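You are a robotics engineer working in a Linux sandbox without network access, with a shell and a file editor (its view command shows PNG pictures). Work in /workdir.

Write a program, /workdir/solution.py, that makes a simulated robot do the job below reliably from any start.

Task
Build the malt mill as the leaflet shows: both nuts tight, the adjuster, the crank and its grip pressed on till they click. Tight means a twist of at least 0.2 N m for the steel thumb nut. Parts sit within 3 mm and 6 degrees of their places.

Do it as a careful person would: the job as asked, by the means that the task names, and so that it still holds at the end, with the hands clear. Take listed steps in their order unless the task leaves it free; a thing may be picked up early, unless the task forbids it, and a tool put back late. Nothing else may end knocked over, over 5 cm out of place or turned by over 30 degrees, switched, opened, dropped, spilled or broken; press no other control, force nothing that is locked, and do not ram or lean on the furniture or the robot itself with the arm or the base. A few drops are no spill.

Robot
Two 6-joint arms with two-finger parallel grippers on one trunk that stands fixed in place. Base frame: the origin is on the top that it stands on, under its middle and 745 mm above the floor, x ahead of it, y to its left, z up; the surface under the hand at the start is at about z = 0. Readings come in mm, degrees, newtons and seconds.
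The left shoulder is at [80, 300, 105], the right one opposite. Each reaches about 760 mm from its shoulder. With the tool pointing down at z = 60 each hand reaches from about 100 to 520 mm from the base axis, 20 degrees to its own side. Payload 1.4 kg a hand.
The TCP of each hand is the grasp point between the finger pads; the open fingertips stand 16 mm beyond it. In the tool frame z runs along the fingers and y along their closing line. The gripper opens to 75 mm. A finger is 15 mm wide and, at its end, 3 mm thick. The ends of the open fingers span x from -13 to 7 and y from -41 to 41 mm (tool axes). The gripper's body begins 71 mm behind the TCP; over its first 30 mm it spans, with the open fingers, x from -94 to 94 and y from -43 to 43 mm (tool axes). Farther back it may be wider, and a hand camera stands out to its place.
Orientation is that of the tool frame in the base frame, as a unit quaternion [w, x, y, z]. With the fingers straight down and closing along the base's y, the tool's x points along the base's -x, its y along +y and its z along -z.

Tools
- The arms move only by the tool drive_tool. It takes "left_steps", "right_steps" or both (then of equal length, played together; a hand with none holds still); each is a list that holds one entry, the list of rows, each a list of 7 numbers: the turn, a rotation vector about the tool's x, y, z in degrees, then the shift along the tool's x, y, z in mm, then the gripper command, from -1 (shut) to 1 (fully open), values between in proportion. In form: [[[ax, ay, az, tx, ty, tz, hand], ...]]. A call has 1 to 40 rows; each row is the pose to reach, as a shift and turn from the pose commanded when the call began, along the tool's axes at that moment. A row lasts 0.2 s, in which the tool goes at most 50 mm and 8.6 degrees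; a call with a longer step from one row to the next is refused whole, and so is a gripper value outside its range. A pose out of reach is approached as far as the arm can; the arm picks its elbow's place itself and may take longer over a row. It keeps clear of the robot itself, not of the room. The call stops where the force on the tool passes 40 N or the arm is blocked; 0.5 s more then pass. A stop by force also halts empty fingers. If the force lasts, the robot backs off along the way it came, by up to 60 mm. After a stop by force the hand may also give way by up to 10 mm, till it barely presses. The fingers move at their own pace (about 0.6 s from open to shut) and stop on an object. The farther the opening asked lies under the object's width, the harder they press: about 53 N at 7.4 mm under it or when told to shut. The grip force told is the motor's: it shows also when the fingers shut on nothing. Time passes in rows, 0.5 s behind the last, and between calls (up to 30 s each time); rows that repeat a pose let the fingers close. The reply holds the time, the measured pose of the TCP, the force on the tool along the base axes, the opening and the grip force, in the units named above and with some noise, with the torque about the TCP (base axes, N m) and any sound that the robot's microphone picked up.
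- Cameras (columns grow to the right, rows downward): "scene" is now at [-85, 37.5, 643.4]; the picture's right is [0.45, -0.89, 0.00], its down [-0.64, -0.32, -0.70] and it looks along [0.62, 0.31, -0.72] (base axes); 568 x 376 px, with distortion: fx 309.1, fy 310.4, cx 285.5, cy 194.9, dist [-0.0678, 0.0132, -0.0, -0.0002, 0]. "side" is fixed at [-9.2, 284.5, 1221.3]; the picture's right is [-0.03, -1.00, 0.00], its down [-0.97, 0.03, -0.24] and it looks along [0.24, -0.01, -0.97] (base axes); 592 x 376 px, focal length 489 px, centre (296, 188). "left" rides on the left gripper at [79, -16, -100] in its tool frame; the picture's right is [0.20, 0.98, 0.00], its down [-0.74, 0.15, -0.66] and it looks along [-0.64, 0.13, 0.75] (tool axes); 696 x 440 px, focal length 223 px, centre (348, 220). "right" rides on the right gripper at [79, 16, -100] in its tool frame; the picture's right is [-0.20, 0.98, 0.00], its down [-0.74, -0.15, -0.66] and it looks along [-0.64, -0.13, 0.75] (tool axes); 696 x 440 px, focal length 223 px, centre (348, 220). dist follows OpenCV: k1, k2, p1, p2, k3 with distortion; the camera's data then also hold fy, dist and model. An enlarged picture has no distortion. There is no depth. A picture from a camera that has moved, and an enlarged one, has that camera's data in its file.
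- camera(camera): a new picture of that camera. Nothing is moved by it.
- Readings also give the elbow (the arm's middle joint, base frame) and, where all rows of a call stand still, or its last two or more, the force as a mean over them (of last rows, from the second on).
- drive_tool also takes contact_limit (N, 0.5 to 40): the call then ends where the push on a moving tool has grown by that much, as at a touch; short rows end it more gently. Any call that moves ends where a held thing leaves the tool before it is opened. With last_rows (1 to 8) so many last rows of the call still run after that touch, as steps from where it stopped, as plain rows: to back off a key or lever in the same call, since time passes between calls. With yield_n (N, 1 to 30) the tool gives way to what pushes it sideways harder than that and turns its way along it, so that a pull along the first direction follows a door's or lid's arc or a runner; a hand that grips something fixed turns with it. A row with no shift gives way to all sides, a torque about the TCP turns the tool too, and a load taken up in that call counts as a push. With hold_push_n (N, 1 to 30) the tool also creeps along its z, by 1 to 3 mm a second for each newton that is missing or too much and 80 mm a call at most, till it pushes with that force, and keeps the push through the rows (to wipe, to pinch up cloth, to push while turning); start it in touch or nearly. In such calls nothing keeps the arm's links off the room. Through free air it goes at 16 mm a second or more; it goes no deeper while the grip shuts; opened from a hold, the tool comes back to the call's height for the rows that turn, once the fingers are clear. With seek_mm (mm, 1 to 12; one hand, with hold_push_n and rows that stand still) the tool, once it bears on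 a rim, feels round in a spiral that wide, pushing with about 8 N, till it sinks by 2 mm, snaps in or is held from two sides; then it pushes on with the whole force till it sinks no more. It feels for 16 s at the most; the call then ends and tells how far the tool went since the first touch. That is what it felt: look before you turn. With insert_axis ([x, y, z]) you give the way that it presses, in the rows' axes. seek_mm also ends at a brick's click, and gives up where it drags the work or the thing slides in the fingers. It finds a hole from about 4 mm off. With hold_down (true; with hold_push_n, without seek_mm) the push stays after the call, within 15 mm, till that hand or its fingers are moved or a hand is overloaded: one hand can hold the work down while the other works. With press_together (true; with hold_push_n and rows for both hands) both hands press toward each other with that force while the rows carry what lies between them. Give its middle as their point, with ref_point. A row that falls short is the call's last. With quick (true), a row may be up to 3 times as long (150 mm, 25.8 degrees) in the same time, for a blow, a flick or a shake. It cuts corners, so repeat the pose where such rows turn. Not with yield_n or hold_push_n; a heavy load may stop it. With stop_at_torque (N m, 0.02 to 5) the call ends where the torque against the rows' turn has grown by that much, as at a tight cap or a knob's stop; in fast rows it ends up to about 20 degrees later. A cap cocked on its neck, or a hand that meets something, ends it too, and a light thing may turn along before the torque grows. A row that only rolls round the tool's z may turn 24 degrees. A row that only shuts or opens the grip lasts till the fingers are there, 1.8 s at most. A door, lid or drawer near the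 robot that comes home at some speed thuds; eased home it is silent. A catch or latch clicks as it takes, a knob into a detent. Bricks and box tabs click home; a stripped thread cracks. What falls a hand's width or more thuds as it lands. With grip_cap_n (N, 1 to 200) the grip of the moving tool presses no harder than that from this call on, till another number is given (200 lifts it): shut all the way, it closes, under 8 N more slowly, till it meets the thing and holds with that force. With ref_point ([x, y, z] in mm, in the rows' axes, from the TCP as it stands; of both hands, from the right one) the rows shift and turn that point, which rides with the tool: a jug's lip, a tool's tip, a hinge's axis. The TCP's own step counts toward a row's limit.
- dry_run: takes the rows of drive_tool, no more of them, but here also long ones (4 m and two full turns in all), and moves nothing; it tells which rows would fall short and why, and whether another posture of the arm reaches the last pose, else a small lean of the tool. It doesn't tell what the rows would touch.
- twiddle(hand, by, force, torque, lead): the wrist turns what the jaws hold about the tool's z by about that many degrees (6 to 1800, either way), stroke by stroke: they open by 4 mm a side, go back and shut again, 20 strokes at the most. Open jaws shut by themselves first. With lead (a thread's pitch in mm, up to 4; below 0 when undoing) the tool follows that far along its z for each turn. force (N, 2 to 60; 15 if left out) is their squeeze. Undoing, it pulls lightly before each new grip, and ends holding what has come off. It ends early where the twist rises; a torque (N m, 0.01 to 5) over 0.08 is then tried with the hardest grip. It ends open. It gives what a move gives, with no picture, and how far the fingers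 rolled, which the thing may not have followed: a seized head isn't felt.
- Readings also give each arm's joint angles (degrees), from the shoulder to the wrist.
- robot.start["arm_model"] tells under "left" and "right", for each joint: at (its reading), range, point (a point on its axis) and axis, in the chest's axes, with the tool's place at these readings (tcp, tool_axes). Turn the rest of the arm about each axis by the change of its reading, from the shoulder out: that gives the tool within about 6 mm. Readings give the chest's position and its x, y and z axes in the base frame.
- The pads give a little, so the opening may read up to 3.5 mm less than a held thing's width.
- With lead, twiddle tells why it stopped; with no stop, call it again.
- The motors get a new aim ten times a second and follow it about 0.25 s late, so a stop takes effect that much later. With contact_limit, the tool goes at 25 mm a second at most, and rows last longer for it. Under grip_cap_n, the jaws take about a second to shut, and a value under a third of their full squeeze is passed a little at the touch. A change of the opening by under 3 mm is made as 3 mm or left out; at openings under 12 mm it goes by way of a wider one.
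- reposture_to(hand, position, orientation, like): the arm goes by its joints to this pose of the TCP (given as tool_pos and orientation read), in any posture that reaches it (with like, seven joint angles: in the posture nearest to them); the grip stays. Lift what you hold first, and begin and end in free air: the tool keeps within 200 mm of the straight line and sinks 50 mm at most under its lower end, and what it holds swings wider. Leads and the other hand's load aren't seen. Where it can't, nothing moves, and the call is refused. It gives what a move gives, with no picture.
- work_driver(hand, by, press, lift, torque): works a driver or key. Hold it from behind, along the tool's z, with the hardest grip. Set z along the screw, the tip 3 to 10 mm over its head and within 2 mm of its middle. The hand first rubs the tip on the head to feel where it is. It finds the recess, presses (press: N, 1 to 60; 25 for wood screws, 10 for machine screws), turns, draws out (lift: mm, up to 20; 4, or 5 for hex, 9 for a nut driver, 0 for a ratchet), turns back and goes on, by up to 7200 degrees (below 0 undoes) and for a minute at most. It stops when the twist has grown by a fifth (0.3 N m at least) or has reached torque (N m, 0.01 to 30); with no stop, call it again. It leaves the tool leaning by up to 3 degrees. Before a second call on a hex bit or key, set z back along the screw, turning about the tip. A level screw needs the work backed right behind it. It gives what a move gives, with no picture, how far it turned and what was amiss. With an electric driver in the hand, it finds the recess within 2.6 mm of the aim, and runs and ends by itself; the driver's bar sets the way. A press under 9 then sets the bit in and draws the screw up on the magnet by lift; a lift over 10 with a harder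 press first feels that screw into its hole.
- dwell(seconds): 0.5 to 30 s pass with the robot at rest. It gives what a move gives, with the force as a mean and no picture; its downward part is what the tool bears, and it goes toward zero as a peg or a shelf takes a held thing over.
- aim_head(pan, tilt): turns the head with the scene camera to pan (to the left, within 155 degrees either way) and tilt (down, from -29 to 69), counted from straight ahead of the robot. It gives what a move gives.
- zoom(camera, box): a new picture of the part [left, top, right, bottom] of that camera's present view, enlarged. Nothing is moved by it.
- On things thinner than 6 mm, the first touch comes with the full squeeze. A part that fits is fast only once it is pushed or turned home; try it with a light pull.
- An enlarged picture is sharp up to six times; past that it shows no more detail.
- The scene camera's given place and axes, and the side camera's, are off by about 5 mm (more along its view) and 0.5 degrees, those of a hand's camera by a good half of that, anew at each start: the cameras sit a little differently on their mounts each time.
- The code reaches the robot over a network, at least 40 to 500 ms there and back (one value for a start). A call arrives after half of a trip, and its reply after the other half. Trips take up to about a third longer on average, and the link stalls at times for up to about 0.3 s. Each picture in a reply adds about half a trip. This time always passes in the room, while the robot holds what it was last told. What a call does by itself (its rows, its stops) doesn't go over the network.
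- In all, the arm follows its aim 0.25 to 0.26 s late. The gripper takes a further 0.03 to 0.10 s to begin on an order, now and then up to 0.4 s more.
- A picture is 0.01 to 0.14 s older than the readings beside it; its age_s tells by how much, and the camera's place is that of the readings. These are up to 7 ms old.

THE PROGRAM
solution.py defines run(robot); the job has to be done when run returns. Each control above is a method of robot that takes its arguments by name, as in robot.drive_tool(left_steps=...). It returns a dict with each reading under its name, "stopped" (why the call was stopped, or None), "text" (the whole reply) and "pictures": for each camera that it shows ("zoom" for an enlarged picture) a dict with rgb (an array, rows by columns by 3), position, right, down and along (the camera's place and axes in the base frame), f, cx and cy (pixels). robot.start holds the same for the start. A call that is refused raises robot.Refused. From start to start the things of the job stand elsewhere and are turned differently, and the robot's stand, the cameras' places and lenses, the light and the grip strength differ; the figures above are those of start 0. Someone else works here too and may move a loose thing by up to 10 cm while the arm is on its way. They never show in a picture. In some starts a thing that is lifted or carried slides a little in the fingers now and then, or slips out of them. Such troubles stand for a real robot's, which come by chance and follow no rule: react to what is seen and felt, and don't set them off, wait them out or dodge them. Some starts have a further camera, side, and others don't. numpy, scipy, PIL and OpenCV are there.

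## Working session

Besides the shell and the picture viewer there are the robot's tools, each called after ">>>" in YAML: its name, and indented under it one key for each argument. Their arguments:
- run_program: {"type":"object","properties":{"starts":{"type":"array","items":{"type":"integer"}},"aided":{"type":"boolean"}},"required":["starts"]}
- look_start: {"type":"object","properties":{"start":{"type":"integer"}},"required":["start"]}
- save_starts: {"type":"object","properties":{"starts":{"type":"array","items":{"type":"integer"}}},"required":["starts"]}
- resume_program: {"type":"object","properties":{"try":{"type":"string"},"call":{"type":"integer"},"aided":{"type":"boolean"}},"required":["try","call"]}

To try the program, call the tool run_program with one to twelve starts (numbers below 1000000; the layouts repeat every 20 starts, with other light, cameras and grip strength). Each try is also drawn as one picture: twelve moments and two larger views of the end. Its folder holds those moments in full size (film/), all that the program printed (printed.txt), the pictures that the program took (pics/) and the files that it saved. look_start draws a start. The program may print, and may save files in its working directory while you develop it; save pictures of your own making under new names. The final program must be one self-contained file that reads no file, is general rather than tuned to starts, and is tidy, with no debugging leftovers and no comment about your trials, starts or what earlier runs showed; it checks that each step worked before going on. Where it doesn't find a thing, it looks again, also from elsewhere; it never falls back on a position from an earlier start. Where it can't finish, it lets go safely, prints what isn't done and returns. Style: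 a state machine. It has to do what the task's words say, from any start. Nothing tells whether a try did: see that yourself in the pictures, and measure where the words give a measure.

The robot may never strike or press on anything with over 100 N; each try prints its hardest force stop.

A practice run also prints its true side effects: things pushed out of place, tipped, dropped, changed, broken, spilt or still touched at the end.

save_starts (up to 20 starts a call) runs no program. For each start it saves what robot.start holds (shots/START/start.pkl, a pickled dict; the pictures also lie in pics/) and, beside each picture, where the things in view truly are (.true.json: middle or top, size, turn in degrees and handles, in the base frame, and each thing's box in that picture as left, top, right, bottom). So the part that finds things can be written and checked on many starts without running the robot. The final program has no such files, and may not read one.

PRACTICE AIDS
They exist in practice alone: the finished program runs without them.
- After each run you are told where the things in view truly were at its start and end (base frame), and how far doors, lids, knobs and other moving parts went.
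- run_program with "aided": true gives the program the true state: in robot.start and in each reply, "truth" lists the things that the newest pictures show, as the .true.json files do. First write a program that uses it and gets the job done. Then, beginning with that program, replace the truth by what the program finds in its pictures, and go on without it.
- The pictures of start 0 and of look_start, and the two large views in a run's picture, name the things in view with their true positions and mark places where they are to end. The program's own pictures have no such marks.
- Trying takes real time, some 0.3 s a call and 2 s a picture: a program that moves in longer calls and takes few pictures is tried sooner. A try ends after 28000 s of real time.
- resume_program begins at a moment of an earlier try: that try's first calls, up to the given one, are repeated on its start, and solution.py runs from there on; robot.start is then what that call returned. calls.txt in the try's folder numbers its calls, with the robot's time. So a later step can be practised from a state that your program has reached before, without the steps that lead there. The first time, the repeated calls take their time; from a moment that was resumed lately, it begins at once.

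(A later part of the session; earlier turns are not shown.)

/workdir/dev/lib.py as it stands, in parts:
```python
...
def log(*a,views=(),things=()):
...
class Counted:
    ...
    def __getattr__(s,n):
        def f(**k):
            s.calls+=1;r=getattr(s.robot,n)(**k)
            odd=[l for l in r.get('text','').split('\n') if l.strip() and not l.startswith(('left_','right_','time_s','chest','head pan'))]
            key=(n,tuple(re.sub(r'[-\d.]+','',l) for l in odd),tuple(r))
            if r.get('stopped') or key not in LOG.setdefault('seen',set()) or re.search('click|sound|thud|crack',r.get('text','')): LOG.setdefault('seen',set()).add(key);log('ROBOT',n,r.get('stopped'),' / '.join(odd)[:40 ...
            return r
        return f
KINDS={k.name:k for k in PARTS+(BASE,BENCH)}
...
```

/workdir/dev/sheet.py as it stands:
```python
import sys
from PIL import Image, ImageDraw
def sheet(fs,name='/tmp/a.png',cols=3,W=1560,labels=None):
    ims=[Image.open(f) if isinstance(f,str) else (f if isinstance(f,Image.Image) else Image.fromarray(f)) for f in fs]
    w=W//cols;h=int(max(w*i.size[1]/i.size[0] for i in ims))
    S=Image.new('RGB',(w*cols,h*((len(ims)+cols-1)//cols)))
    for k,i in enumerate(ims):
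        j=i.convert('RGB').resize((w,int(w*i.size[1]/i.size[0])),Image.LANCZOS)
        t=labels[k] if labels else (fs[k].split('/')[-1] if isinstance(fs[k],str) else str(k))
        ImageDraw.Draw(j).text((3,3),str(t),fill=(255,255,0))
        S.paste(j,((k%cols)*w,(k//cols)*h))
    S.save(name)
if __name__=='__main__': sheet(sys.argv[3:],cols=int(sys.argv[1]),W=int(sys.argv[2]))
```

>>> run_program:
  starts: [1,3,6,13]

```text
start 1: the program crashed; ended at 504 s after 217 calls; force stops 0; side effects: mm nut0 is still touched; picture: runs/025_start1/film.png
truly, at the start (base frame, mm): bronze bush middle [210.0, 488.0, 20.0], turned -38.0 degrees; bronze bush middle [226.0, 380.0, 20.0], turned -32.0 degrees; bronze bush middle [373.0, 532.0, 20.0], turned -87.0 degrees; bronze bush middle [275.0, 613.0, 20.0], turned -130.0 degrees; long drive roller middle [467.0, 652.0, 28.0], turned -101.0 degrees; short idler roller middle [473.0, 461.0, 28.0], turned 67.0 degrees; white thrust ring middle [230.0, 720.0, 5.0], turned 90.0 degrees; black spacer tube middle [470.0, 150.0, 59.0], turned -90.0 degrees; white thrust ring middle [182.0, 756.0, 5.0], turned -113.0 degrees; black spacer tube middle [470.0, 80.0, 59.0], turned -90.0 degrees; red end plate middle [460.0, 320.0, 27.0], turned -90.0 degrees; steel thumb nut middle [311.0, 175.0, 20.0], turned 19.0 degrees; steel thumb nut middle [292.0, 22.0, 20.0], turned 43.0 degrees; yellow gap adjuster middle [285.0, 76.0, 20.0], turned -177.0 degrees; green crank middle [385.0, 117.0, 23.0], turned 62.0 degrees; wooden crank grip middle [429.0, -88.0, 11.0], turned 33.0 degrees
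truly, at the end (base frame, mm): bronze bush middle [210.0, 488.0, 20.0], turned -38.0 degrees; bronze bush middle [226.0, 380.0, 20.0], turned -32.0 degrees; bronze bush middle [373.0, 532.0, 20.0], turned -87.0 degrees; bronze bush middle [275.0, 613.0, 20.0], turned -130.0 degrees; long drive roller middle [467.0, 652.0, 28.0], turned -101.0 degrees; short idler roller middle [473.0, 461.0, 28.0], turned 67.0 degrees; white thrust ring middle [230.0, 720.0, 5.0], turned 90.0 degrees; black spacer tube middle [312.0, 385.0, 89.0], turned -28.0 degrees; white thrust ring middle [182.0, 756.0, 5.0], turned -113.0 degrees; black spacer tube middle [312.0, 264.0, 89.0], turned -49.0 degrees; red end plate middle [312.0, 325.0, 140.0], turned -90.0 degrees; steel thumb nut middle [312.0, 385.0, 160.0], turned -56.0 degrees; steel thumb nut middle [292.0, 22.0, 20.0], turned 43.0 degrees; yellow gap adjuster middle [285.0, 76.0, 20.0], turned -177.0 degrees; green crank middle [385.0, 117.0, 23.0], turned 62.0 degrees; wooden crank grip middle [429.0, -88.0, 11.0], turned 33.0 degrees
Traceback (most recent call last):
  File "solution.py", line 3, in run
    def run(robot): h.run(robot,until=16,state=None,cls=h.Exp)
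                    ~~~~~^^^^^^^^^^^^^^^^^^^^^^^^^^^^^^^^^^^^^
  File "/workdir/dev/h.py", line 26, in run
    try: b.advance()
         ~~~~~~~~~^^
  File "/workdir/src/m_builder.py", line 39, in advance
    self.state = getattr(self, self.state.name.lower())()
                 ~~~~~~~~~~~~~~~~~~~~~~~~~~~~~~~~~~~~~~^^
  File "/workdir/dev/h.py", line 38, in insert
    if step.kind is NUT: s.screw()
                         ~~~~~~~^^
  File "/workdir/dev/h.py", line 90, in screw
    arm.play([arm.target]*(2 if Q else 4),None,SHUT)
    ~~~~~~~~^^^^^^^^^^^^^^^^^^^^^^^^^^^^^^^^^^^^^^^^
  File "/workdir/src/h_arm.py", line 86, in play
    self.send(commands + self.bias, np.broadcast_to(self.jaws if jaws is None else jaws, len(path)), quick)
    ~~~~~~~~~^^^^^^^^^^^^^^^^^^^^^^^^^^^^^^^^^^^^^^^^^^^^^^^^^^^^^^^^^^^^^^^^^^^^^^^^^^^^^^^^^^^^^^^^^^^^^^
  File "/workdir/src/h_arm.py", line 73, in send
    raise Trouble(self.reply["stopped"])
lib.Trouble: stopped in row 4 (left hand): the held thing left the tool; the commanded pose is now the measured one

start 3: the program crashed; ended at 238 s after 125 calls; force stops 0; side effects: none; picture: runs/025_start3/film.png
truly, at the start (base frame, mm): bronze bush middle [241.0, 516.0, 20.0], turned -69.0 degrees; bronze bush middle [332.0, 481.0, 20.0], turned -114.0 degrees; bronze bush middle [391.0, 474.0, 20.0], turned 29.0 degrees; bronze bush middle [390.0, 685.0, 20.0], turned 36.0 degrees; long drive roller middle [393.0, 425.0, 32.0], turned 141.0 degrees; short idler roller middle [478.0, 673.0, 28.0], turned 100.0 degrees; white thrust ring middle [343.0, 763.0, 5.0], turned -33.0 degrees; black spacer tube middle [470.0, 150.0, 59.0], turned -90.0 degrees; white thrust ring middle [213.0, 461.0, 17.0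], turned 104.0 degrees; black spacer tube middle [470.0, 80.0, 59.0], turned -90.0 degrees; red end plate middle [460.0, 320.0, 27.0], turned -90.0 degrees; steel thumb nut middle [292.0, 182.0, 20.0], turned 106.0 degrees; steel thumb nut middle [294.0, 105.0, 20.0], turned 3.0 degrees; yellow gap adjuster middle [287.0, 50.0, 20.0], turned 76.0 degrees; green crank middle [380.0, 35.0, 46.0], turned -25.0 degrees; wooden crank grip middle [444.0, -36.0, 23.0], turned -120.0 degrees
truly, at the end (base frame, mm): bronze bush middle [241.0, 516.0, 20.0], turned -69.0 degrees; bronze bush middle [332.0, 481.0, 20.0], turned -114.0 degrees; bronze bush middle [391.0, 474.0, 20.0], turned 29.0 degrees; bronze bush middle [390.0, 685.0, 20.0], turned 36.0 degrees; long drive roller middle [393.0, 425.0, 32.0], turned 141.0 degrees; short idler roller middle [478.0, 673.0, 28.0], turned 100.0 degrees; white thrust ring middle [343.0, 763.0, 5.0], turned -33.0 degrees; black spacer tube middle [315.0, 380.0, 89.0], turned -71.0 degrees; white thrust ring middle [213.0, 461.0, 17.0], turned 104.0 degrees; black spacer tube middle [316.0, 260.0, 89.0], turned -92.0 degrees; red end plate middle [459.0, 321.0, 27.0], turned -91.0 degrees; steel thumb nut middle [292.0, 182.0, 20.0], turned 106.0 degrees; steel thumb nut middle [294.0, 105.0, 20.0], turned 3.0 degrees; yellow gap adjuster middle [287.0, 50.0, 20.0], turned 75.0 degrees; green crank middle [380.0, 35.0, 46.0], turned -25.0 degrees; wooden crank grip middle [444.0, -36.0, 23.0], turned -120.0 degrees
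Traceback (most recent call last):
  File "solution.py", line 3, in run
    def run(robot): h.run(robot,until=16,state=None,cls=h.Exp)
                    ~~~~~^^^^^^^^^^^^^^^^^^^^^^^^^^^^^^^^^^^^^
  File "/workdir/dev/h.py", line 26, in run
    try: b.advance()
         ~~~~~~~~~^^
  File "/workdir/src/m_builder.py", line 39, in advance
    self.state = getattr(self, self.state.name.lower())()
                 ~~~~~~~~~~~~~~~~~~~~~~~~~~~~~~~~~~~~~~^^
  File "/workdir/src/m_builder.py", line 98, in grasp
    self.hand.take(self.part, self.plan)
    ~~~~~~~~~~~~~~^^^^^^^^^^^^^^^^^^^^^^
  File "/workdir/src/l_hand.py", line 140, in take
    self.back_off()
    ~~~~~~~~~~~~~^^
  File "/workdir/src/l_hand.py", line 91, in back_off
    self.follow(self.room.way_out(self.room.calibration.tool(self.arm.target), self.arm.width))
    ~~~~~~~~~~~^^^^^^^^^^^^^^^^^^^^^^^^^^^^^^^^^^^^^^^^^^^^^^^^^^^^^^^^^^^^^^^^^^^^^^^^^^^^^^^^
  File "/workdir/src/l_hand.py", line 88, in follow
    self.arm.glide(path, np.full(len(path), FAR), fastest)
    ~~~~~~~~~~~~~~^^^^^^^^^^^^^^^^^^^^^^^^^^^^^^^^^^^^^^^^
  File "/workdir/src/h_arm.py", line 95, in glide
    self.play(np.stack([np.interp(times, time, angles) for angles in path.T], 1), **changes)
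    ~~~~~~~~~^^^^^^^^^^^^^^^^^^^^^^^^^^^^^^^^^^^^^^^^^^^^^^^^^^^^^^^^^^^^^^^^^^^^^^^^^^^^^^^
  File "/workdir/src/h_arm.py", line 86, in play
    self.send(commands + self.bias, np.broadcast_to(self.jaws if jaws is None else jaws, len(path)), quick)
    ~~~~~~~~~^^^^^^^^^^^^^^^^^^^^^^^^^^^^^^^^^^^^^^^^^^^^^^^^^^^^^^^^^^^^^^^^^^^^^^^^^^^^^^^^^^^^^^^^^^^^^^
  File "/workdir/src/h_arm.py", line 73, in send
    raise Trouble(self.reply["stopped"])
lib.Trouble: stopped in row 6 (left hand): the held thing left the tool; the commanded pose is now the measured one

start 6: the program crashed; ended at 448 s after 217 calls; force stops 0; side effects: none; picture: runs/025_start6/film.png
truly, at the start (base frame, mm): bronze bush middle [366.0, 658.0, 20.0], turned -51.0 degrees; bronze bush middle [211.0, 703.0, 10.0], turned -176.0 degrees; bronze bush middle [414.0, 587.0, 20.0], turned 70.0 degrees; bronze bush middle [343.0, 461.0, 20.0], turned 131.0 degrees; long drive roller middle [540.0, 425.0, 16.0], turned 5.0 degrees; short idler roller middle [446.0, 698.0, 66.0], turned -69.0 degrees; white thrust ring middle [335.0, 508.0, 17.0], turned -124.0 degrees; black spacer tube middle [470.0, 150.0, 59.0], turned -90.0 degrees; white thrust ring middle [151.0, 307.0, 5.0], turned 54.0 degrees; black spacer tube middle [470.0, 80.0, 59.0], turned -90.0 degrees; red end plate middle [460.0, 320.0, 27.0], turned -90.0 degrees; steel thumb nut middle [248.0, 60.0, 20.0], turned -158.0 degrees; steel thumb nut middle [410.0, 109.0, 20.0], turned -106.0 degrees; yellow gap adjuster middle [285.0, 144.0, 20.0], turned 156.0 degrees; green crank middle [370.0, 80.0, 46.0], turned 90.0 degrees; wooden crank grip middle [204.0, 153.0, 23.0], turned -7.0 degrees
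truly, at the end (base frame, mm): bronze bush middle [366.0, 658.0, 20.0], turned -51.0 degrees; bronze bush middle [211.0, 703.0, 10.0], turned -176.0 degrees; bronze bush middle [414.0, 587.0, 20.0], turned 70.0 degrees; bronze bush middle [343.0, 461.0, 20.0], turned 131.0 degrees; long drive roller middle [540.0, 425.0, 16.0], turned 5.0 degrees; short idler roller middle [446.0, 698.0, 66.0], turned -69.0 degrees; white thrust ring middle [335.0, 508.0, 17.0], turned -124.0 degrees; black spacer tube middle [315.0, 380.0, 89.0], turned -85.0 degrees; white thrust ring middle [151.0, 307.0, 5.0], turned 54.0 degrees; black spacer tube middle [315.0, 260.0, 89.0], turned -59.0 degrees; red end plate middle [315.0, 321.0, 140.0], turned -90.0 degrees; steel thumb nut middle [315.0, 380.0, 160.0], turned 109.0 degrees; steel thumb nut middle [410.0, 109.0, 20.0], turned -106.0 degrees; yellow gap adjuster middle [285.0, 144.0, 20.0], turned 156.0 degrees; green crank middle [370.0, 80.0, 46.0], turned 90.0 degrees; wooden crank grip middle [204.0, 153.0, 23.0], turned -6.0 degrees
Traceback (most recent call last):
  File "solution.py", line 3, in run
    def run(robot): h.run(robot,until=16,state=None,cls=h.Exp)
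                    ~~~~~^^^^^^^^^^^^^^^^^^^^^^^^^^^^^^^^^^^^^
  File "/workdir/dev/h.py", line 26, in run
    try: b.advance()
         ~~~~~~~~~^^
  File "/workdir/src/m_builder.py", line 39, in advance
    self.state = getattr(self, self.state.name.lower())()
                 ~~~~~~~~~~~~~~~~~~~~~~~~~~~~~~~~~~~~~~^^
  File "/workdir/dev/h.py", line 38, in insert
    if step.kind is NUT: s.screw()
                         ~~~~~~~^^
  File "/workdir/dev/h.py", line 73, in screw
    k<3 and arm.play([arm.target]*2,Load(4*UP,pt));arm.play(at(AA,zs),quick=Q);r=rel();tw=arm.twist
                                                   ~~~~~~~~^^^^^^^^^^^^^^^^^^^
  File "/workdir/src/h_arm.py", line 86, in play
    self.send(commands + self.bias, np.broadcast_to(self.jaws if jaws is None else jaws, len(path)), quick)
    ~~~~~~~~~^^^^^^^^^^^^^^^^^^^^^^^^^^^^^^^^^^^^^^^^^^^^^^^^^^^^^^^^^^^^^^^^^^^^^^^^^^^^^^^^^^^^^^^^^^^^^^
  File "/workdir/src/h_arm.py", line 73, in send
    raise Trouble(self.reply["stopped"])
lib.Trouble: stopped in row 4 (left hand): the held thing left the tool; the commanded pose is now the measured one

start 13: the program crashed; ended at 274 s after 117 calls; force stops 0; side effects: mm drive is still touched; picture: runs/025_start13/film.png
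truly, at the start (base frame, mm): bronze bush middle [187.0, 712.0, 8.0], turned -150.0 degrees; bronze bush middle [298.0, 471.0, 20.0], turned 97.0 degrees; bronze bush middle [230.0, 281.0, 20.0], turned -156.0 degrees; bronze bush middle [246.0, 678.0, 20.0], turned -101.0 degrees; long drive roller middle [446.0, 641.0, 30.0], turned -105.0 degrees; short idler roller middle [502.0, 658.0, 28.0], turned 61.0 degrees; white thrust ring middle [323.0, 676.0, 17.0], turned 35.0 degrees; black spacer tube middle [470.0, 150.0, 59.0], turned -90.0 degrees; white thrust ring middle [390.0, 715.0, 5.0], turned 151.0 degrees; black spacer tube middle [470.0, 80.0, 59.0], turned -90.0 degrees; red end plate middle [460.0, 320.0, 27.0], turned -90.0 degrees; steel thumb nut middle [416.0, 108.0, 20.0], turned 163.0 degrees; steel thumb nut middle [295.0, 122.0, 20.0], turned 104.0 degrees; yellow gap adjuster middle [422.0, 51.0, 20.0], turned 13.0 degrees; green crank middle [370.0, 80.0, 46.0], turned 90.0 degrees; wooden crank grip middle [208.0, 122.0, 23.0], turned -3.0 degrees
truly, at the end (base frame, mm): bronze bush middle [315.0, 304.0, 41.0], turned -84.0 degrees; bronze bush middle [298.0, 471.0, 20.0], turned 97.0 degrees; bronze bush middle [230.0, 281.0, 20.0], turned -156.0 degrees; bronze bush middle [246.0, 678.0, 20.0], turned -101.0 degrees; long drive roller middle [449.0, 643.0, 28.0], turned -108.0 degrees; short idler roller middle [508.0, 671.0, 28.0], turned -116.0 degrees; white thrust ring middle [323.0, 676.0, 17.0], turned 35.0 degrees; black spacer tube middle [470.0, 150.0, 59.0], turned -90.0 degrees; white thrust ring middle [390.0, 715.0, 5.0], turned 151.0 degrees; black spacer tube middle [470.0, 80.0, 59.0], turned -90.0 degrees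; red end plate middle [460.0, 320.0, 27.0], turned -90.0 degrees; steel thumb nut middle [416.0, 108.0, 20.0], turned 163.0 degrees; steel thumb nut middle [295.0, 122.0, 20.0], turned 104.0 degrees; yellow gap adjuster middle [422.0, 51.0, 20.0], turned 13.0 degrees; green crank middle [370.0, 80.0, 46.0], turned 90.0 degrees; wooden crank grip middle [208.0, 122.0, 23.0], turned -3.0 degrees
Traceback (most recent call last):
  File "solution.py", line 3, in run
    def run(robot): h.run(robot,until=16,state=None,cls=h.Exp)
                    ~~~~~^^^^^^^^^^^^^^^^^^^^^^^^^^^^^^^^^^^^^
  File "/workdir/dev/h.py", line 26, in run
    try: b.advance()
         ~~~~~~~~~^^
  File "/workdir/src/m_builder.py", line 39, in advance
    self.state = getattr(self, self.state.name.lower())()
                 ~~~~~~~~~~~~~~~~~~~~~~~~~~~~~~~~~~~~~~^^
  File "/workdir/src/m_builder.py", line 98, in grasp
    self.hand.take(self.part, self.plan)
    ~~~~~~~~~~~~~~^^^^^^^^^^^^^^^^^^^^^^
  File "/workdir/src/l_hand.py", line 132, in take
    self.close_in(part, plan)
    ~~~~~~~~~~~~~^^^^^^^^^^^^
  File "/workdir/src/l_hand.py", line 127, in close_in
    raise Trouble(f"the fingers do not get around the {part.kind.name}")
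lib.Trouble: the fingers do not get around the short roller
```

```bash
cd /workdir; for s in 1 6; do echo == $s; grep -n ROBOT runs/025_start$s/log.txt | cut -c1-420; sed -n '/inspect nut/,$p' runs/025_start$s/log.txt | grep -v "^sight\|^STATE\|ROBOT\|^offset" | cut -c1-170; done
```

```text
== 1
1:ROBOT reposture_to None  ['stopped', 'text', 'pictures'] @1
2:ROBOT drive_tool None left joints allow a turn about the tool's z of: [120.0, -120.0] ['stopped', 'text', "left joints allow a turn about the tool's z of", 'pictures'] @2
3:ROBOT zoom None 1.59 times; it has an f, cx and cy of its own ['stopped', 'text', '1.59 times; it has an f, cx and cy of its own', 'pictures'] @4
4:ROBOT zoom None 1.42 times; it has an f, cx and cy of its own ['stopped', 'text', '1.42 times; it has an f, cx and cy of its own', 'pictures'] @6
5:ROBOT zoom None 1.68 times; it has an f, cx and cy of its own ['stopped', 'text', '1.68 times; it has an f, cx and cy of its own', 'pictures'] @8
6:ROBOT zoom None 2.07 times; it has an f, cx and cy of its own ['stopped', 'text', '2.07 times; it has an f, cx and cy of its own', 'pictures'] @10
7:ROBOT zoom None 1.43 times; it has an f, cx and cy of its own ['stopped', 'text', '1.43 times; it has an f, cx and cy of its own', 'pictures'] @12
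8:ROBOT zoom None 1.34 times; it has an f, cx and cy of its own ['stopped', 'text', '1.34 times; it has an f, cx and cy of its own', 'pictures'] @14
9:ROBOT zoom None 2.37 times; it has an f, cx and cy of its own ['stopped', 'text', '2.37 times; it has an f, cx and cy of its own', 'pictures'] @16
10:ROBOT zoom None 1.99 times; it has an f, cx and cy of its own ['stopped', 'text', '1.99 times; it has an f, cx and cy of its own', 'pictures'] @18
11:ROBOT zoom None 1.87 times; it has an f, cx and cy of its own ['stopped', 'text', '1.87 times; it has an f, cx and cy of its own', 'pictures'] @20
12:ROBOT zoom None 2.18 times; it has an f, cx and cy of its own ['stopped', 'text', '2.18 times; it has an f, cx and cy of its own', 'pictures'] @22
13:ROBOT zoom None 1.79 times; it has an f, cx and cy of its own ['stopped', 'text', '1.79 times; it has an f, cx and cy of its own', 'pictures'] @24
14:ROBOT zoom None 2.02 times; it has an f, cx and cy of its own ['stopped', 'text', '2.02 times; it has an f, cx and cy of its own', 'pictures'] @26
18:ROBOT zoom None 2.30 times; it has an f, cx and cy of its own ['stopped', 'text', '2.30 times; it has an f, cx and cy of its own', 'pictures'] @28
19:ROBOT zoom None 2.22 times; it has an f, cx and cy of its own ['stopped', 'text', '2.22 times; it has an f, cx and cy of its own', 'pictures'] @30
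23:ROBOT zoom None 2.51 times; it has an f, cx and cy of its own ['stopped', 'text', '2.51 times; it has an f, cx and cy of its own', 'pictures'] @32
25:ROBOT zoom None 2.23 times; it has an f, cx and cy of its own ['stopped', 'text', '2.23 times; it has an f, cx and cy of its own', 'pictures'] @36
27:ROBOT zoom None 1.94 times; it has an f, cx and cy of its own ['stopped', 'text', '1.94 times; it has an f, cx and cy of its own', 'pictures'] @38
30:ROBOT drive_tool None left joints allow a turn about the tool's z of: [120.0, -120.0] ['stopped', 'text', "left joints allow a turn about the tool's z of", 'pictures'] @39
33:ROBOT zoom None 2.06 times; it has an f, cx and cy of its own ['stopped', 'text', '2.06 times; it has an f, cx and cy of its own', 'pictures'] @42
36:ROBOT zoom None 1.55 times; it has an f, cx and cy of its own ['stopped', 'text', '1.55 times; it has an f, cx and cy of its own', 'pictures'] @45
37:ROBOT zoom None 3.28 times; it has an f, cx and cy of its own ['stopped', 'text', '3.28 times; it has an f, cx and cy of its own', 'pictures'] @46
56:ROBOT zoom None 2.86 times; it has an f, cx and cy of its own ['stopped', 'text', '2.86 times; it has an f, cx and cy of its own', 'pictures'] @67
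60:ROBOT zoom None 2.88 times; it has an f, cx and cy of its own ['stopped', 'text', '2.88 times; it has an f, cx and cy of its own', 'pictures'] @69
61:ROBOT zoom None 2.54 times; it has an f, cx and cy of its own ['stopped', 'text', '2.54 times; it has an f, cx and cy of its own', 'pictures'] @71
65:ROBOT zoom None 2.46 times; it has an f, cx and cy of its own ['stopped', 'text', '2.46 times; it has an f, cx and cy of its own', 'pictures'] @73
67:ROBOT zoom None 2.20 times; it has an f, cx and cy of its own ['stopped', 'text', '2.20 times; it has an f, cx and cy of its own', 'pictures'] @77
69:ROBOT zoom None 1.90 times; it has an f, cx and cy of its own ['stopped', 'text', '1.90 times; it has an f, cx and cy of its own', 'pictures'] @79
74:ROBOT zoom None 2.01 times; it has an f, cx and cy of its own ['stopped', 'text', '2.01 times; it has an f, cx and cy of its own', 'pictures'] @83
77:ROBOT zoom None 1.45 times; it has an f, cx and cy of its own ['stopped', 'text', '1.45 times; it has an f, cx and cy of its own', 'pictures'] @86
78:ROBOT zoom None 3.38 times; it has an f, cx and cy of its own ['stopped', 'text', '3.38 times; it has an f, cx and cy of its own', 'pictures'] @87
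101:ROBOT zoom None 1.44 times; it has an f, cx and cy of its own ['stopped', 'text', '1.44 times; it has an f, cx and cy of its own', 'pictures'] @111
102:ROBOT zoom None 1.78 times; it has an f, cx and cy of its own ['stopped', 'text', '1.78 times; it has an f, cx and cy of its own', 'pictures'] @113
106:ROBOT zoom None 1.53 times; it has an f, cx and cy of its own ['stopped', 'text', '1.53 times; it has an f, cx and cy of its own', 'pictures'] @115
109:ROBOT zoom None 1.33 times; it has an f, cx and cy of its own ['stopped', 'text', '1.33 times; it has an f, cx and cy of its own', 'pictures'] @123
114:ROBOT zoom None 1.35 times; it has an f, cx and cy of its own ['stopped', 'text', '1.35 times; it has an f, cx and cy of its own', 'pictures'] @127
117:ROBOT zoom None 4.11 times; it has an f, cx and cy of its own ['stopped', 'text', '4.11 times; it has an f, cx and cy of its own', 'pictures'] @131
132:ROBOT zoom None 1.58 times; it has an f, cx and cy of its own ['stopped', 'text', '1.58 times; it has an f, cx and cy of its own', 'pictures'] @147
136:ROBOT zoom None 2.67 times; it has an f, cx and cy of its own ['stopped', 'text', '2.67 times; it has an f, cx and cy of its own', 'pictures'] @150
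137:ROBOT zoom None 2.73 times; it has an f, cx and cy of its own ['stopped', 'text', '2.73 times; it has an f, cx and cy of its own', 'pictures'] @152
141:ROBOT zoom None 5.04 times; it has an f, cx and cy of its own ['stopped', 'text', '5.04 times; it has an f, cx and cy of its own', 'pictures'] @154
143:ROBOT zoom None 5.06 times; it has an f, cx and cy of its own ['stopped', 'text', '5.06 times; it has an f, cx and cy of its own', 'pictures'] @157
145:ROBOT zoom None 5.23 times; it has an f, cx and cy of its own ['stopped', 'text', '5.23 times; it has an f, cx and cy of its own', 'pictures'] @160
150:ROBOT zoom None 5.95 times; it has an f, cx and cy of its own ['stopped', 'text', '5.95 times; it has an f, cx and cy of its own', 'pictures'] @164
153:ROBOT zoom None 1.56 times; it has an f, cx and cy of its own ['stopped', 'text', '1.56 times; it has an f, cx and cy of its own', 'pictures'] @167
154:ROBOT zoom None 4.14 times; it has an f, cx and cy of its own ['stopped', 'text', '4.14 times; it has an f, cx and cy of its own', 'pictures'] @168
167:ROBOT zoom None 1.69 times; it has an f, cx and cy of its own ['stopped', 'text', '1.69 times; it has an f, cx and cy of its own', 'pictures'] @179
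168:ROBOT zoom None 3.96 times; it has an f, cx and cy of its own ['stopped', 'text', '3.96 times; it has an f, cx and cy of its own', 'pictures'] @180
174:ROBOT zoom None 1.67 times; it has an f, cx and cy of its own ['stopped', 'text', '1.67 times; it has an f, cx and cy of its own', 'pictures'] @188
178:ROBOT zoom None 1.71 times; it has an f, cx and cy of its own ['stopped', 'text', '1.71 times; it has an f, cx and cy of its own', 'pictures'] @195
179:ROBOT zoom None 4.00 times; it has an f, cx and cy of its own ['stopped', 'text', '4.00 times; it has an f, cx and cy of its own', 'pictures'] @196
183:ROBOT zoom None 1.70 times; it has an f, cx and cy of its own ['stopped', 'text', '1.70 times; it has an f, cx and cy of its own', 'pictures'] @201
191:ROBOT drive_tool stopped in row 4 (left hand): the held thing left the tool; the commanded pose is now the measured one left joints allow a turn about the tool's z of: [220.0, -30.0] / stopped in row 4 (left hand): the held thing left the tool; the commanded pose is now the measured one ['stopped', 'text', "left joints allow a turn about the tool's z of", 'stopped in row 4 (left hand)', 'pictures'] @217
inspect nut [9. 3.6] [-0. -0.8 4.  0.3 -0.4 0.4] #40 #41 @152
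PLAN 3 nut 15.70 23.60 5 tilt-40/-150 z33 tilt-40/-113 z165 True @152
miss [0.3 1.1 0.1] [-0.3 -1. -0.2] 33.90 @160
shut 22.40 57.80 [-0.3 -0.4 -0.3] @161
lifted [ 0.3 1.2 -3. ] [-0.2 0.5 -1.3] @163
held 0.54 0.52 [-0.2 0.2 0.2 0.  0. -0.5] 22.40 #45 @164
held 0.57 0.57 [-0.1 0.1 0.1 0.1 0. -0.2] 22.40 #46 #47 @168
go 23.20 (0, 0, 0) [0. 0. 0.] [ 0.5 -0.6 1.4] 0.60 0 @169
go 23.20 (0, 0, 0) [ 0.3 -0.4 0. ] [0.4 0.4 1.7] -1.00 0 @170
go 18.20 (0, 0, 0) [ 0.6 -0.1 0. ] [0. 0.3 0.7] 1.10 0 @171
go 14.00 (0, 0, 0) [ 0.6 -0.1 0. ] [-0.1 0.1 4.6] 2.60 0 @172
inserted 18.64 @172
range -115.00 20.00 18.97 @172
stroke 0 18.97 [ -0.3  1.4  8.3 -116.2] 0.03 [ 0.3 -2.7 -2.8] 22.20 58.30 @174
pull [  2.9  0.8  11. -116.1] -8.10 @175
back [  4.3  2.8  8.7 -115.5] -2.90 @176
nut 0.23 [ 0.5 0.2 -0. -0.6 0.1 18.3] #52 @180
stroke 1 18.57 [ -2.6  0.4  19.3 -115.1] -0.02 [ 0.2 -1.  3.8] 0.00 0.10 @183
pull [ -2.5  -6.  25.9 -115.3] -0.80 @184
back [  0.7  0.4  18.3 -115.1] 0.70 @185
nut 0.22 [-0.1 0.1 0. -0.6 -0. 18.1] #55 @189
stroke 2 18.10 [ -2.2  0.5  19.2 -114.8] -0.03 [ 1.2 -0.1 3.2] 0.00 29.00 @192
nut 0.23 [-0.2 0.1 -0. -0.6 -0. 18.1] #58 @196
stroke 3 17.63 [ -0.7  -0.  19.3 -114.9] 0.00 [-0.8 -0.4 -0.3] 0.00 15.90 @198
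nut 0.20 [-0.8 -0.2 0. -0.4 -0.1 17.9] #61 @202
stroke 4 17.16 [ -0.2  -1.1  19.1 -114.9] 0.01 [ 0.1 -0.9 -0.1] 0.00 4.40 @204
nut 0.21 [-0.6 -0.4 0. -0.3 -0.1 17.9] #64 @208
stroke 5 16.69 [ -1.1  -1.5  19.2 -114.9] -0.04 [ 0.2 -0.2 0.4] 0.00 4.40 @210
stroke 6 16.22 [ -1.7  -2.  19.1 -115. ] 0.01 [-0.2 -0.2 0.4] 0.00 5.20 @214
TROUBLE stopped in row 4 (left hand): the held thing left the tool; the commanded pose is now the measured one @217
== 6
1:ROBOT reposture_to None  ['stopped', 'text', 'pictures'] @1
2:ROBOT drive_tool None left joints allow a turn about the tool's z of: [120.0, -120.0] ['stopped', 'text', "left joints allow a turn about the tool's z of", 'pictures'] @2
3:ROBOT zoom None 1.65 times; it has an f, cx and cy of its own ['stopped', 'text', '1.65 times; it has an f, cx and cy of its own', 'pictures'] @4
4:ROBOT zoom None 2.02 times; it has an f, cx and cy of its own ['stopped', 'text', '2.02 times; it has an f, cx and cy of its own', 'pictures'] @6
5:ROBOT zoom None 1.91 times; it has an f, cx and cy of its own ['stopped', 'text', '1.91 times; it has an f, cx and cy of its own', 'pictures'] @8
6:ROBOT zoom None 1.72 times; it has an f, cx and cy of its own ['stopped', 'text', '1.72 times; it has an f, cx and cy of its own', 'pictures'] @10
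7:ROBOT zoom None 1.49 times; it has an f, cx and cy of its own ['stopped', 'text', '1.49 times; it has an f, cx and cy of its own', 'pictures'] @12
8:ROBOT zoom None 2.15 times; it has an f, cx and cy of its own ['stopped', 'text', '2.15 times; it has an f, cx and cy of its own', 'pictures'] @14
9:ROBOT zoom None 1.98 times; it has an f, cx and cy of its own ['stopped', 'text', '1.98 times; it has an f, cx and cy of its own', 'pictures'] @16
10:ROBOT zoom None 1.93 times; it has an f, cx and cy of its own ['stopped', 'text', '1.93 times; it has an f, cx and cy of its own', 'pictures'] @20
11:ROBOT zoom None 1.67 times; it has an f, cx and cy of its own ['stopped', 'text', '1.67 times; it has an f, cx and cy of its own', 'pictures'] @22
12:ROBOT zoom None 2.06 times; it has an f, cx and cy of its own ['stopped', 'text', '2.06 times; it has an f, cx and cy of its own', 'pictures'] @24
13:ROBOT zoom None 1.71 times; it has an f, cx and cy of its own ['stopped', 'text', '1.71 times; it has an f, cx and cy of its own', 'pictures'] @26
17:ROBOT zoom None 3.55 times; it has an f, cx and cy of its own ['stopped', 'text', '3.55 times; it has an f, cx and cy of its own', 'pictures'] @28
18:ROBOT zoom None 2.82 times; it has an f, cx and cy of its own ['stopped', 'text', '2.82 times; it has an f, cx and cy of its own', 'pictures'] @30
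22:ROBOT zoom None 2.53 times; it has an f, cx and cy of its own ['stopped', 'text', '2.53 times; it has an f, cx and cy of its own', 'pictures'] @32
24:ROBOT zoom None 2.30 times; it has an f, cx and cy of its own ['stopped', 'text', '2.30 times; it has an f, cx and cy of its own', 'pictures'] @36
28:ROBOT drive_tool None left joints allow a turn about the tool's z of: [120.0, -120.0] ['stopped', 'text', "left joints allow a turn about the tool's z of", 'pictures'] @40
31:ROBOT zoom None 2.14 times; it has an f, cx and cy of its own ['stopped', 'text', '2.14 times; it has an f, cx and cy of its own', 'pictures'] @43
34:ROBOT zoom None 1.61 times; it has an f, cx and cy of its own ['stopped', 'text', '1.61 times; it has an f, cx and cy of its own', 'pictures'] @46
35:ROBOT zoom None 3.66 times; it has an f, cx and cy of its own ['stopped', 'text', '3.66 times; it has an f, cx and cy of its own', 'pictures'] @47
55:ROBOT zoom None 1.60 times; it has an f, cx and cy of its own ['stopped', 'text', '1.60 times; it has an f, cx and cy of its own', 'pictures'] @68
56:ROBOT zoom None 2.58 times; it has an f, cx and cy of its own ['stopped', 'text', '2.58 times; it has an f, cx and cy of its own', 'pictures'] @69
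60:ROBOT zoom None 2.76 times; it has an f, cx and cy of its own ['stopped', 'text', '2.76 times; it has an f, cx and cy of its own', 'pictures'] @71
61:ROBOT zoom None 2.86 times; it has an f, cx and cy of its own ['stopped', 'text', '2.86 times; it has an f, cx and cy of its own', 'pictures'] @73
65:ROBOT zoom None 2.65 times; it has an f, cx and cy of its own ['stopped', 'text', '2.65 times; it has an f, cx and cy of its own', 'pictures'] @75
67:ROBOT zoom None 2.38 times; it has an f, cx and cy of its own ['stopped', 'text', '2.38 times; it has an f, cx and cy of its own', 'pictures'] @79
69:ROBOT zoom None 2.09 times; it has an f, cx and cy of its own ['stopped', 'text', '2.09 times; it has an f, cx and cy of its own', 'pictures'] @83
74:ROBOT zoom None 2.21 times; it has an f, cx and cy of its own ['stopped', 'text', '2.21 times; it has an f, cx and cy of its own', 'pictures'] @87
77:ROBOT zoom None 1.51 times; it has an f, cx and cy of its own ['stopped', 'text', '1.51 times; it has an f, cx and cy of its own', 'pictures'] @90
78:ROBOT zoom None 3.70 times; it has an f, cx and cy of its own ['stopped', 'text', '3.70 times; it has an f, cx and cy of its own', 'pictures'] @91
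98:ROBOT zoom None 2.67 times; it has an f, cx and cy of its own ['stopped', 'text', '2.67 times; it has an f, cx and cy of its own', 'pictures'] @113
102:ROBOT zoom None 1.70 times; it has an f, cx and cy of its own ['stopped', 'text', '1.70 times; it has an f, cx and cy of its own', 'pictures'] @115
103:ROBOT zoom None 1.80 times; it has an f, cx and cy of its own ['stopped', 'text', '1.80 times; it has an f, cx and cy of its own', 'pictures'] @117
107:ROBOT zoom None 1.78 times; it has an f, cx and cy of its own ['stopped', 'text', '1.78 times; it has an f, cx and cy of its own', 'pictures'] @119
110:ROBOT zoom None 1.54 times; it has an f, cx and cy of its own ['stopped', 'text', '1.54 times; it has an f, cx and cy of its own', 'pictures'] @125
115:ROBOT zoom None 1.62 times; it has an f, cx and cy of its own ['stopped', 'text', '1.62 times; it has an f, cx and cy of its own', 'pictures'] @129
118:ROBOT zoom None 1.66 times; it has an f, cx and cy of its own ['stopped', 'text', '1.66 times; it has an f, cx and cy of its own', 'pictures'] @132
119:ROBOT zoom None 4.63 times; it has an f, cx and cy of its own ['stopped', 'text', '4.63 times; it has an f, cx and cy of its own', 'pictures'] @133
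135:ROBOT zoom None 1.40 times; it has an f, cx and cy of its own ['stopped', 'text', '1.40 times; it has an f, cx and cy of its own', 'pictures'] @150
136:ROBOT zoom None 1.73 times; it has an f, cx and cy of its own ['stopped', 'text', '1.73 times; it has an f, cx and cy of its own', 'pictures'] @151
140:ROBOT zoom None 2.50 times; it has an f, cx and cy of its own ['stopped', 'text', '2.50 times; it has an f, cx and cy of its own', 'pictures'] @153
141:ROBOT zoom None 2.84 times; it has an f, cx and cy of its own ['stopped', 'text', '2.84 times; it has an f, cx and cy of its own', 'pictures'] @155
145:ROBOT zoom None 5.43 times; it has an f, cx and cy of its own ['stopped', 'text', '5.43 times; it has an f, cx and cy of its own', 'pictures'] @157
147:ROBOT zoom None 5.50 times; it has an f, cx and cy of its own ['stopped', 'text', '5.50 times; it has an f, cx and cy of its own', 'pictures'] @160
149:ROBOT zoom None 5.57 times; it has an f, cx and cy of its own ['stopped', 'text', '5.57 times; it has an f, cx and cy of its own', 'pictures'] @163
154:ROBOT zoom None 6.00 times; it has an f, cx and cy of its own ['stopped', 'text', '6.00 times; it has an f, cx and cy of its own', 'pictures'] @167
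157:ROBOT zoom None 1.75 times; it has an f, cx and cy of its own ['stopped', 'text', '1.75 times; it has an f, cx and cy of its own', 'pictures'] @170
158:ROBOT zoom None 4.35 times; it has an f, cx and cy of its own ['stopped', 'text', '4.35 times; it has an f, cx and cy of its own', 'pictures'] @171
171:ROBOT zoom None 1.89 times; it has an f, cx and cy of its own ['stopped', 'text', '1.89 times; it has an f, cx and cy of its own', 'pictures'] @182
172:ROBOT zoom None 4.27 times; it has an f, cx and cy of its own ['stopped', 'text', '4.27 times; it has an f, cx and cy of its own', 'pictures'] @183
178:ROBOT zoom None 1.90 times; it has an f, cx and cy of its own ['stopped', 'text', '1.90 times; it has an f, cx and cy of its own', 'pictures'] @191
179:ROBOT zoom None 4.31 times; it has an f, cx and cy of its own ['stopped', 'text', '4.31 times; it has an f, cx and cy of its own', 'pictures'] @192
183:ROBOT zoom None 4.30 times; it has an f, cx and cy of its own ['stopped', 'text', '4.30 times; it has an f, cx and cy of its own', 'pictures'] @199
187:ROBOT zoom None 1.88 times; it has an f, cx and cy of its own ['stopped', 'text', '1.88 times; it has an f, cx and cy of its own', 'pictures'] @204
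191:ROBOT zoom None 1.87 times; it has an f, cx and cy of its own ['stopped', 'text', '1.87 times; it has an f, cx and cy of its own', 'pictures'] @210
195:ROBOT drive_tool stopped in row 4 (left hand): the held thing left the tool; the commanded pose is now the measured one left joints allow a turn about the tool's z of: [190.0, -50.0] / stopped in row 4 (left hand): the held thing left the tool; the commanded pose is now the measured one ['stopped', 'text', "left joints allow a turn about the tool's z of", 'stopped in row 4 (left hand)', 'pictures'] @217
inspect nut [8.3 4.4] [-0.1 -0.6 3. -1.1 0.  0.9] #40 #41 @155
PLAN 3 nut 15.65 23.60 5 tilt-40/175 z34 tilt-39/-101 z165 True @155
miss [ 0.3 0.1 -0.1] [-0.1 -0.1 -0.1] 33.90 @163
shut 22.70 55.00 [-0.2 0.5 -0.3] @164
lifted [-0.7 2.3 -2.9] [ 0.3 -0.6 -0.3] @166
held 0.53 0.52 [-0.  0.5 0. -0.1 -0.1 -0.3] 22.70 #45 @167
held 0.56 0.56 [ 0. -0.7 -0. -0.1 0. -0.1] 22.70 #46 #47 @171
go 23.20 (0, 0, 0) [0. 0. 0.] [ 0.8 -0.6 1.2] -0.40 0 @172
go 23.20 (0, 0, 0) [ 0.5 -0.4 0. ] [ 0.6 -0.2 0.2] 0.10 0 @173
go 18.20 (0, 0, 0) [ 0.9 -0.6 0. ] [0.1 0.1 1.2] -0.10 0 @174
go 14.00 (0, 0, 0) [ 0.9 -0.6 0. ] [ 0.2 -0.2 5.2] 2.60 0 @175
inserted 19.20 @175
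range -125.00 10.00 19.52 @175
stroke 0 19.52 [  0.5  0.1  12.2 -125.3] 0.02 [ 1.1 -2. -1.5] 22.70 54.90 @177
pull [ -2.3  -4.2  27.3 -125.3] -1.00 @178
back [  0.6  0.1  18.5 -125.3] 1.20 @179
nut 0.15 [-0.9 -0.8 -0. -0.1 -0. 17.4] #52 @183
stroke 1 19.08 [ -0.9  -0.6  16.1 -125.3] 0.01 [ 1.1 -1.5 1. ] 0.00 42.80 @186
pull [ -2.6  -6.3  27.4 -125.4] 0.30 @187
back [ -0.7  0.3  17.7 -125.2] 1.30 @188
nut 0.15 [-0.1 -0.1 -0.  0.2 0. 22. ] #55 @192
stroke 2 18.62 [ -1.5  -0.7  16.3 -125.4] 0.03 [ 0.1 -1.7 3.1] 0.00 0.90 @195
nut 0.19 [ 0.4 -0.2 -0. -0.4 0.1 14.5] #58 @199
stroke 3 18.15 [ -0.6  -0.1  17.4 -124.8] -0.04 [ 0. -0.4 1.1] 0.00 31.30 @201
nut 0.09 [-1.1 -0.5 0.  0.2 -0.2 22.5] #61 @205
stroke 4 17.68 [ -0.2  -0.4  17.6 -124.9] 0.02 [ 0.3 -0.7 -0.9] 22.40 12.90 @207
nut 0.15 [-0.5 1. -0. -0.7 -0.1 11.2] #64 @211
stroke 5 17.21 [ -1.   0.7  17.2 -125.3] 0.02 [ 0.2 -0.5 -0.1] 0.00 8.30 @213
TROUBLE stopped in row 4 (left hand): the held thing left the tool; the commanded pose is now the measured one @217
```

```bash
cd /workdir && tail -9 runs/025_start3/log.txt | cut -c1-200; echo; tail -22 runs/025_start13/log.txt | cut -c1-200
```

```text
ROBOT zoom None 1.71 times; it has an f, cx and cy of its own ['stopped', 'text', '1.71 times; it has an f, cx and cy of its own', 'pictures'] @114
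sight end plate 0.75 0.75 [-0. -0.  0.  0.6 -0.1 0.4] #29 @114
sight end plate 0.74 0.74 [-0. -0. -0.  0.7 -0.4 0.5] #30 @118
ROBOT zoom None 1.44 times; it has an f, cx and cy of its own ['stopped', 'text', '1.44 times; it has an f, cx and cy of its own', 'pictures'] @122
sight end plate 0.69 0.70 [ 0. -0.  0.1 0.8 0.4 0.4] #31 @122
miss [-0.  1.1 -0.4] [ 0.1 -0.2 0.3] 64.20 @122
shut 53.90 53.30 [ 0.2 -0.3 -0.7] @123
ROBOT drive_tool stopped in row 6 (left hand): the held thing left the tool; the commanded pose is now the measured one left joints allow a turn about the tool's z of: [30.0, -210.0] / stopped in row 
TROUBLE stopped in row 6 (left hand): the held thing left the tool; the commanded pose is now the measured one @125

ROBOT zoom None 2.30 times; it has an f, cx and cy of its own ['stopped', 'text', '2.30 times; it has an f, cx and cy of its own', 'pictures'] @92
inspect short roller [ 5.5 3.7 -3. ] [ 5.2 -3.3 0.3 1.1 0.5 -0.3] #23 #24 @92
STATE GRASP @92
PLAN 1 short roller 35.73 32 5 tilt-32/-24 z39 tilt80/-42 z116 True @92
sight short roller 0.49 0.49 [ 0.  0. -0.5 -0.7 0.1 -0.8] #25 @95
ROBOT zoom None 2.14 times; it has an f, cx and cy of its own ['stopped', 'text', '2.14 times; it has an f, cx and cy of its own', 'pictures'] @99
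sight short roller 0.41 0.47 [-0.8 -1.4 -1.2 0.5 -1.6 -2.5] #26 @99
sight short roller 0.46 0.46 [-0.8 -1.5 1.5 3.  3.1 -3.4] #27 @103
TROUBLE the short roller is not where it was @103
STATE INSPECT @104
ROBOT zoom None 1.58 times; it has an f, cx and cy of its own ['stopped', 'text', '1.58 times; it has an f, cx and cy of its own', 'pictures'] @106
ROBOT zoom None 1.44 times; it has an f, cx and cy of its own ['stopped', 'text', '1.44 times; it has an f, cx and cy of its own', 'pictures'] @108
inspect short roller [5.6 1. 0.2] [ 2.5 0.8 1.4 -2.2 1.8 1.8] #28 #29 @108
STATE GRASP @108
PLAN 1 short roller 45.86 32 5 tilt-23/149 z38 tilt-10/-29 z41 False @108
ROBOT zoom None 2.11 times; it has an f, cx and cy of its own ['stopped', 'text', '2.11 times; it has an f, cx and cy of its own', 'pictures'] @110
sight short roller 0.54 0.54 [ 0.1 0.2 0.1 -0.  0.3 0.8] #30 @110
ROBOT zoom None 1.99 times; it has an f, cx and cy of its own ['stopped', 'text', '1.99 times; it has an f, cx and cy of its own', 'pictures'] @113
sight short roller 0.51 0.50 [0.2 0.3 0. 0.5 0.1 1. ] #31 @113
sight short roller 0.49 0.49 [ 0.2 0.3 0.1 -0.2 0.5 0.6] #32 @117
miss [-3. -1.4 -1.6] [2.2 1.7 1.1] 41.70 @117
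TROUBLE the fingers do not get around the short roller @117
```

```bash
cd /workdir && python - <<'E'
s=open('dev/lib.py').read()
a=s.index("            odd=[");b=s.index("            return r\n")
s=s[:a]+"""            odd=[l for l in r.get('text','').split('\\n') if l.strip() and not l.startswith(('left_','right_','time_s','chest','head pan','left joints allow')) and 'times; it has' not in l]
            if odd: log('ROBOT',n,' / '.join(odd)[:200])
"""+s[b:]
open('dev/lib.py','w').write(s)
E
python dev/sheet.py 3 1500 runs/025_start1/ov/047.jpg runs/025_start1/ov/050.jpg runs/025_start1/ov/052.jpg runs/025_start1/ov/064.jpg runs/025_start6/ov/052.jpg runs/025_start6/ov/064.jpg
```

```text
(no output)
```

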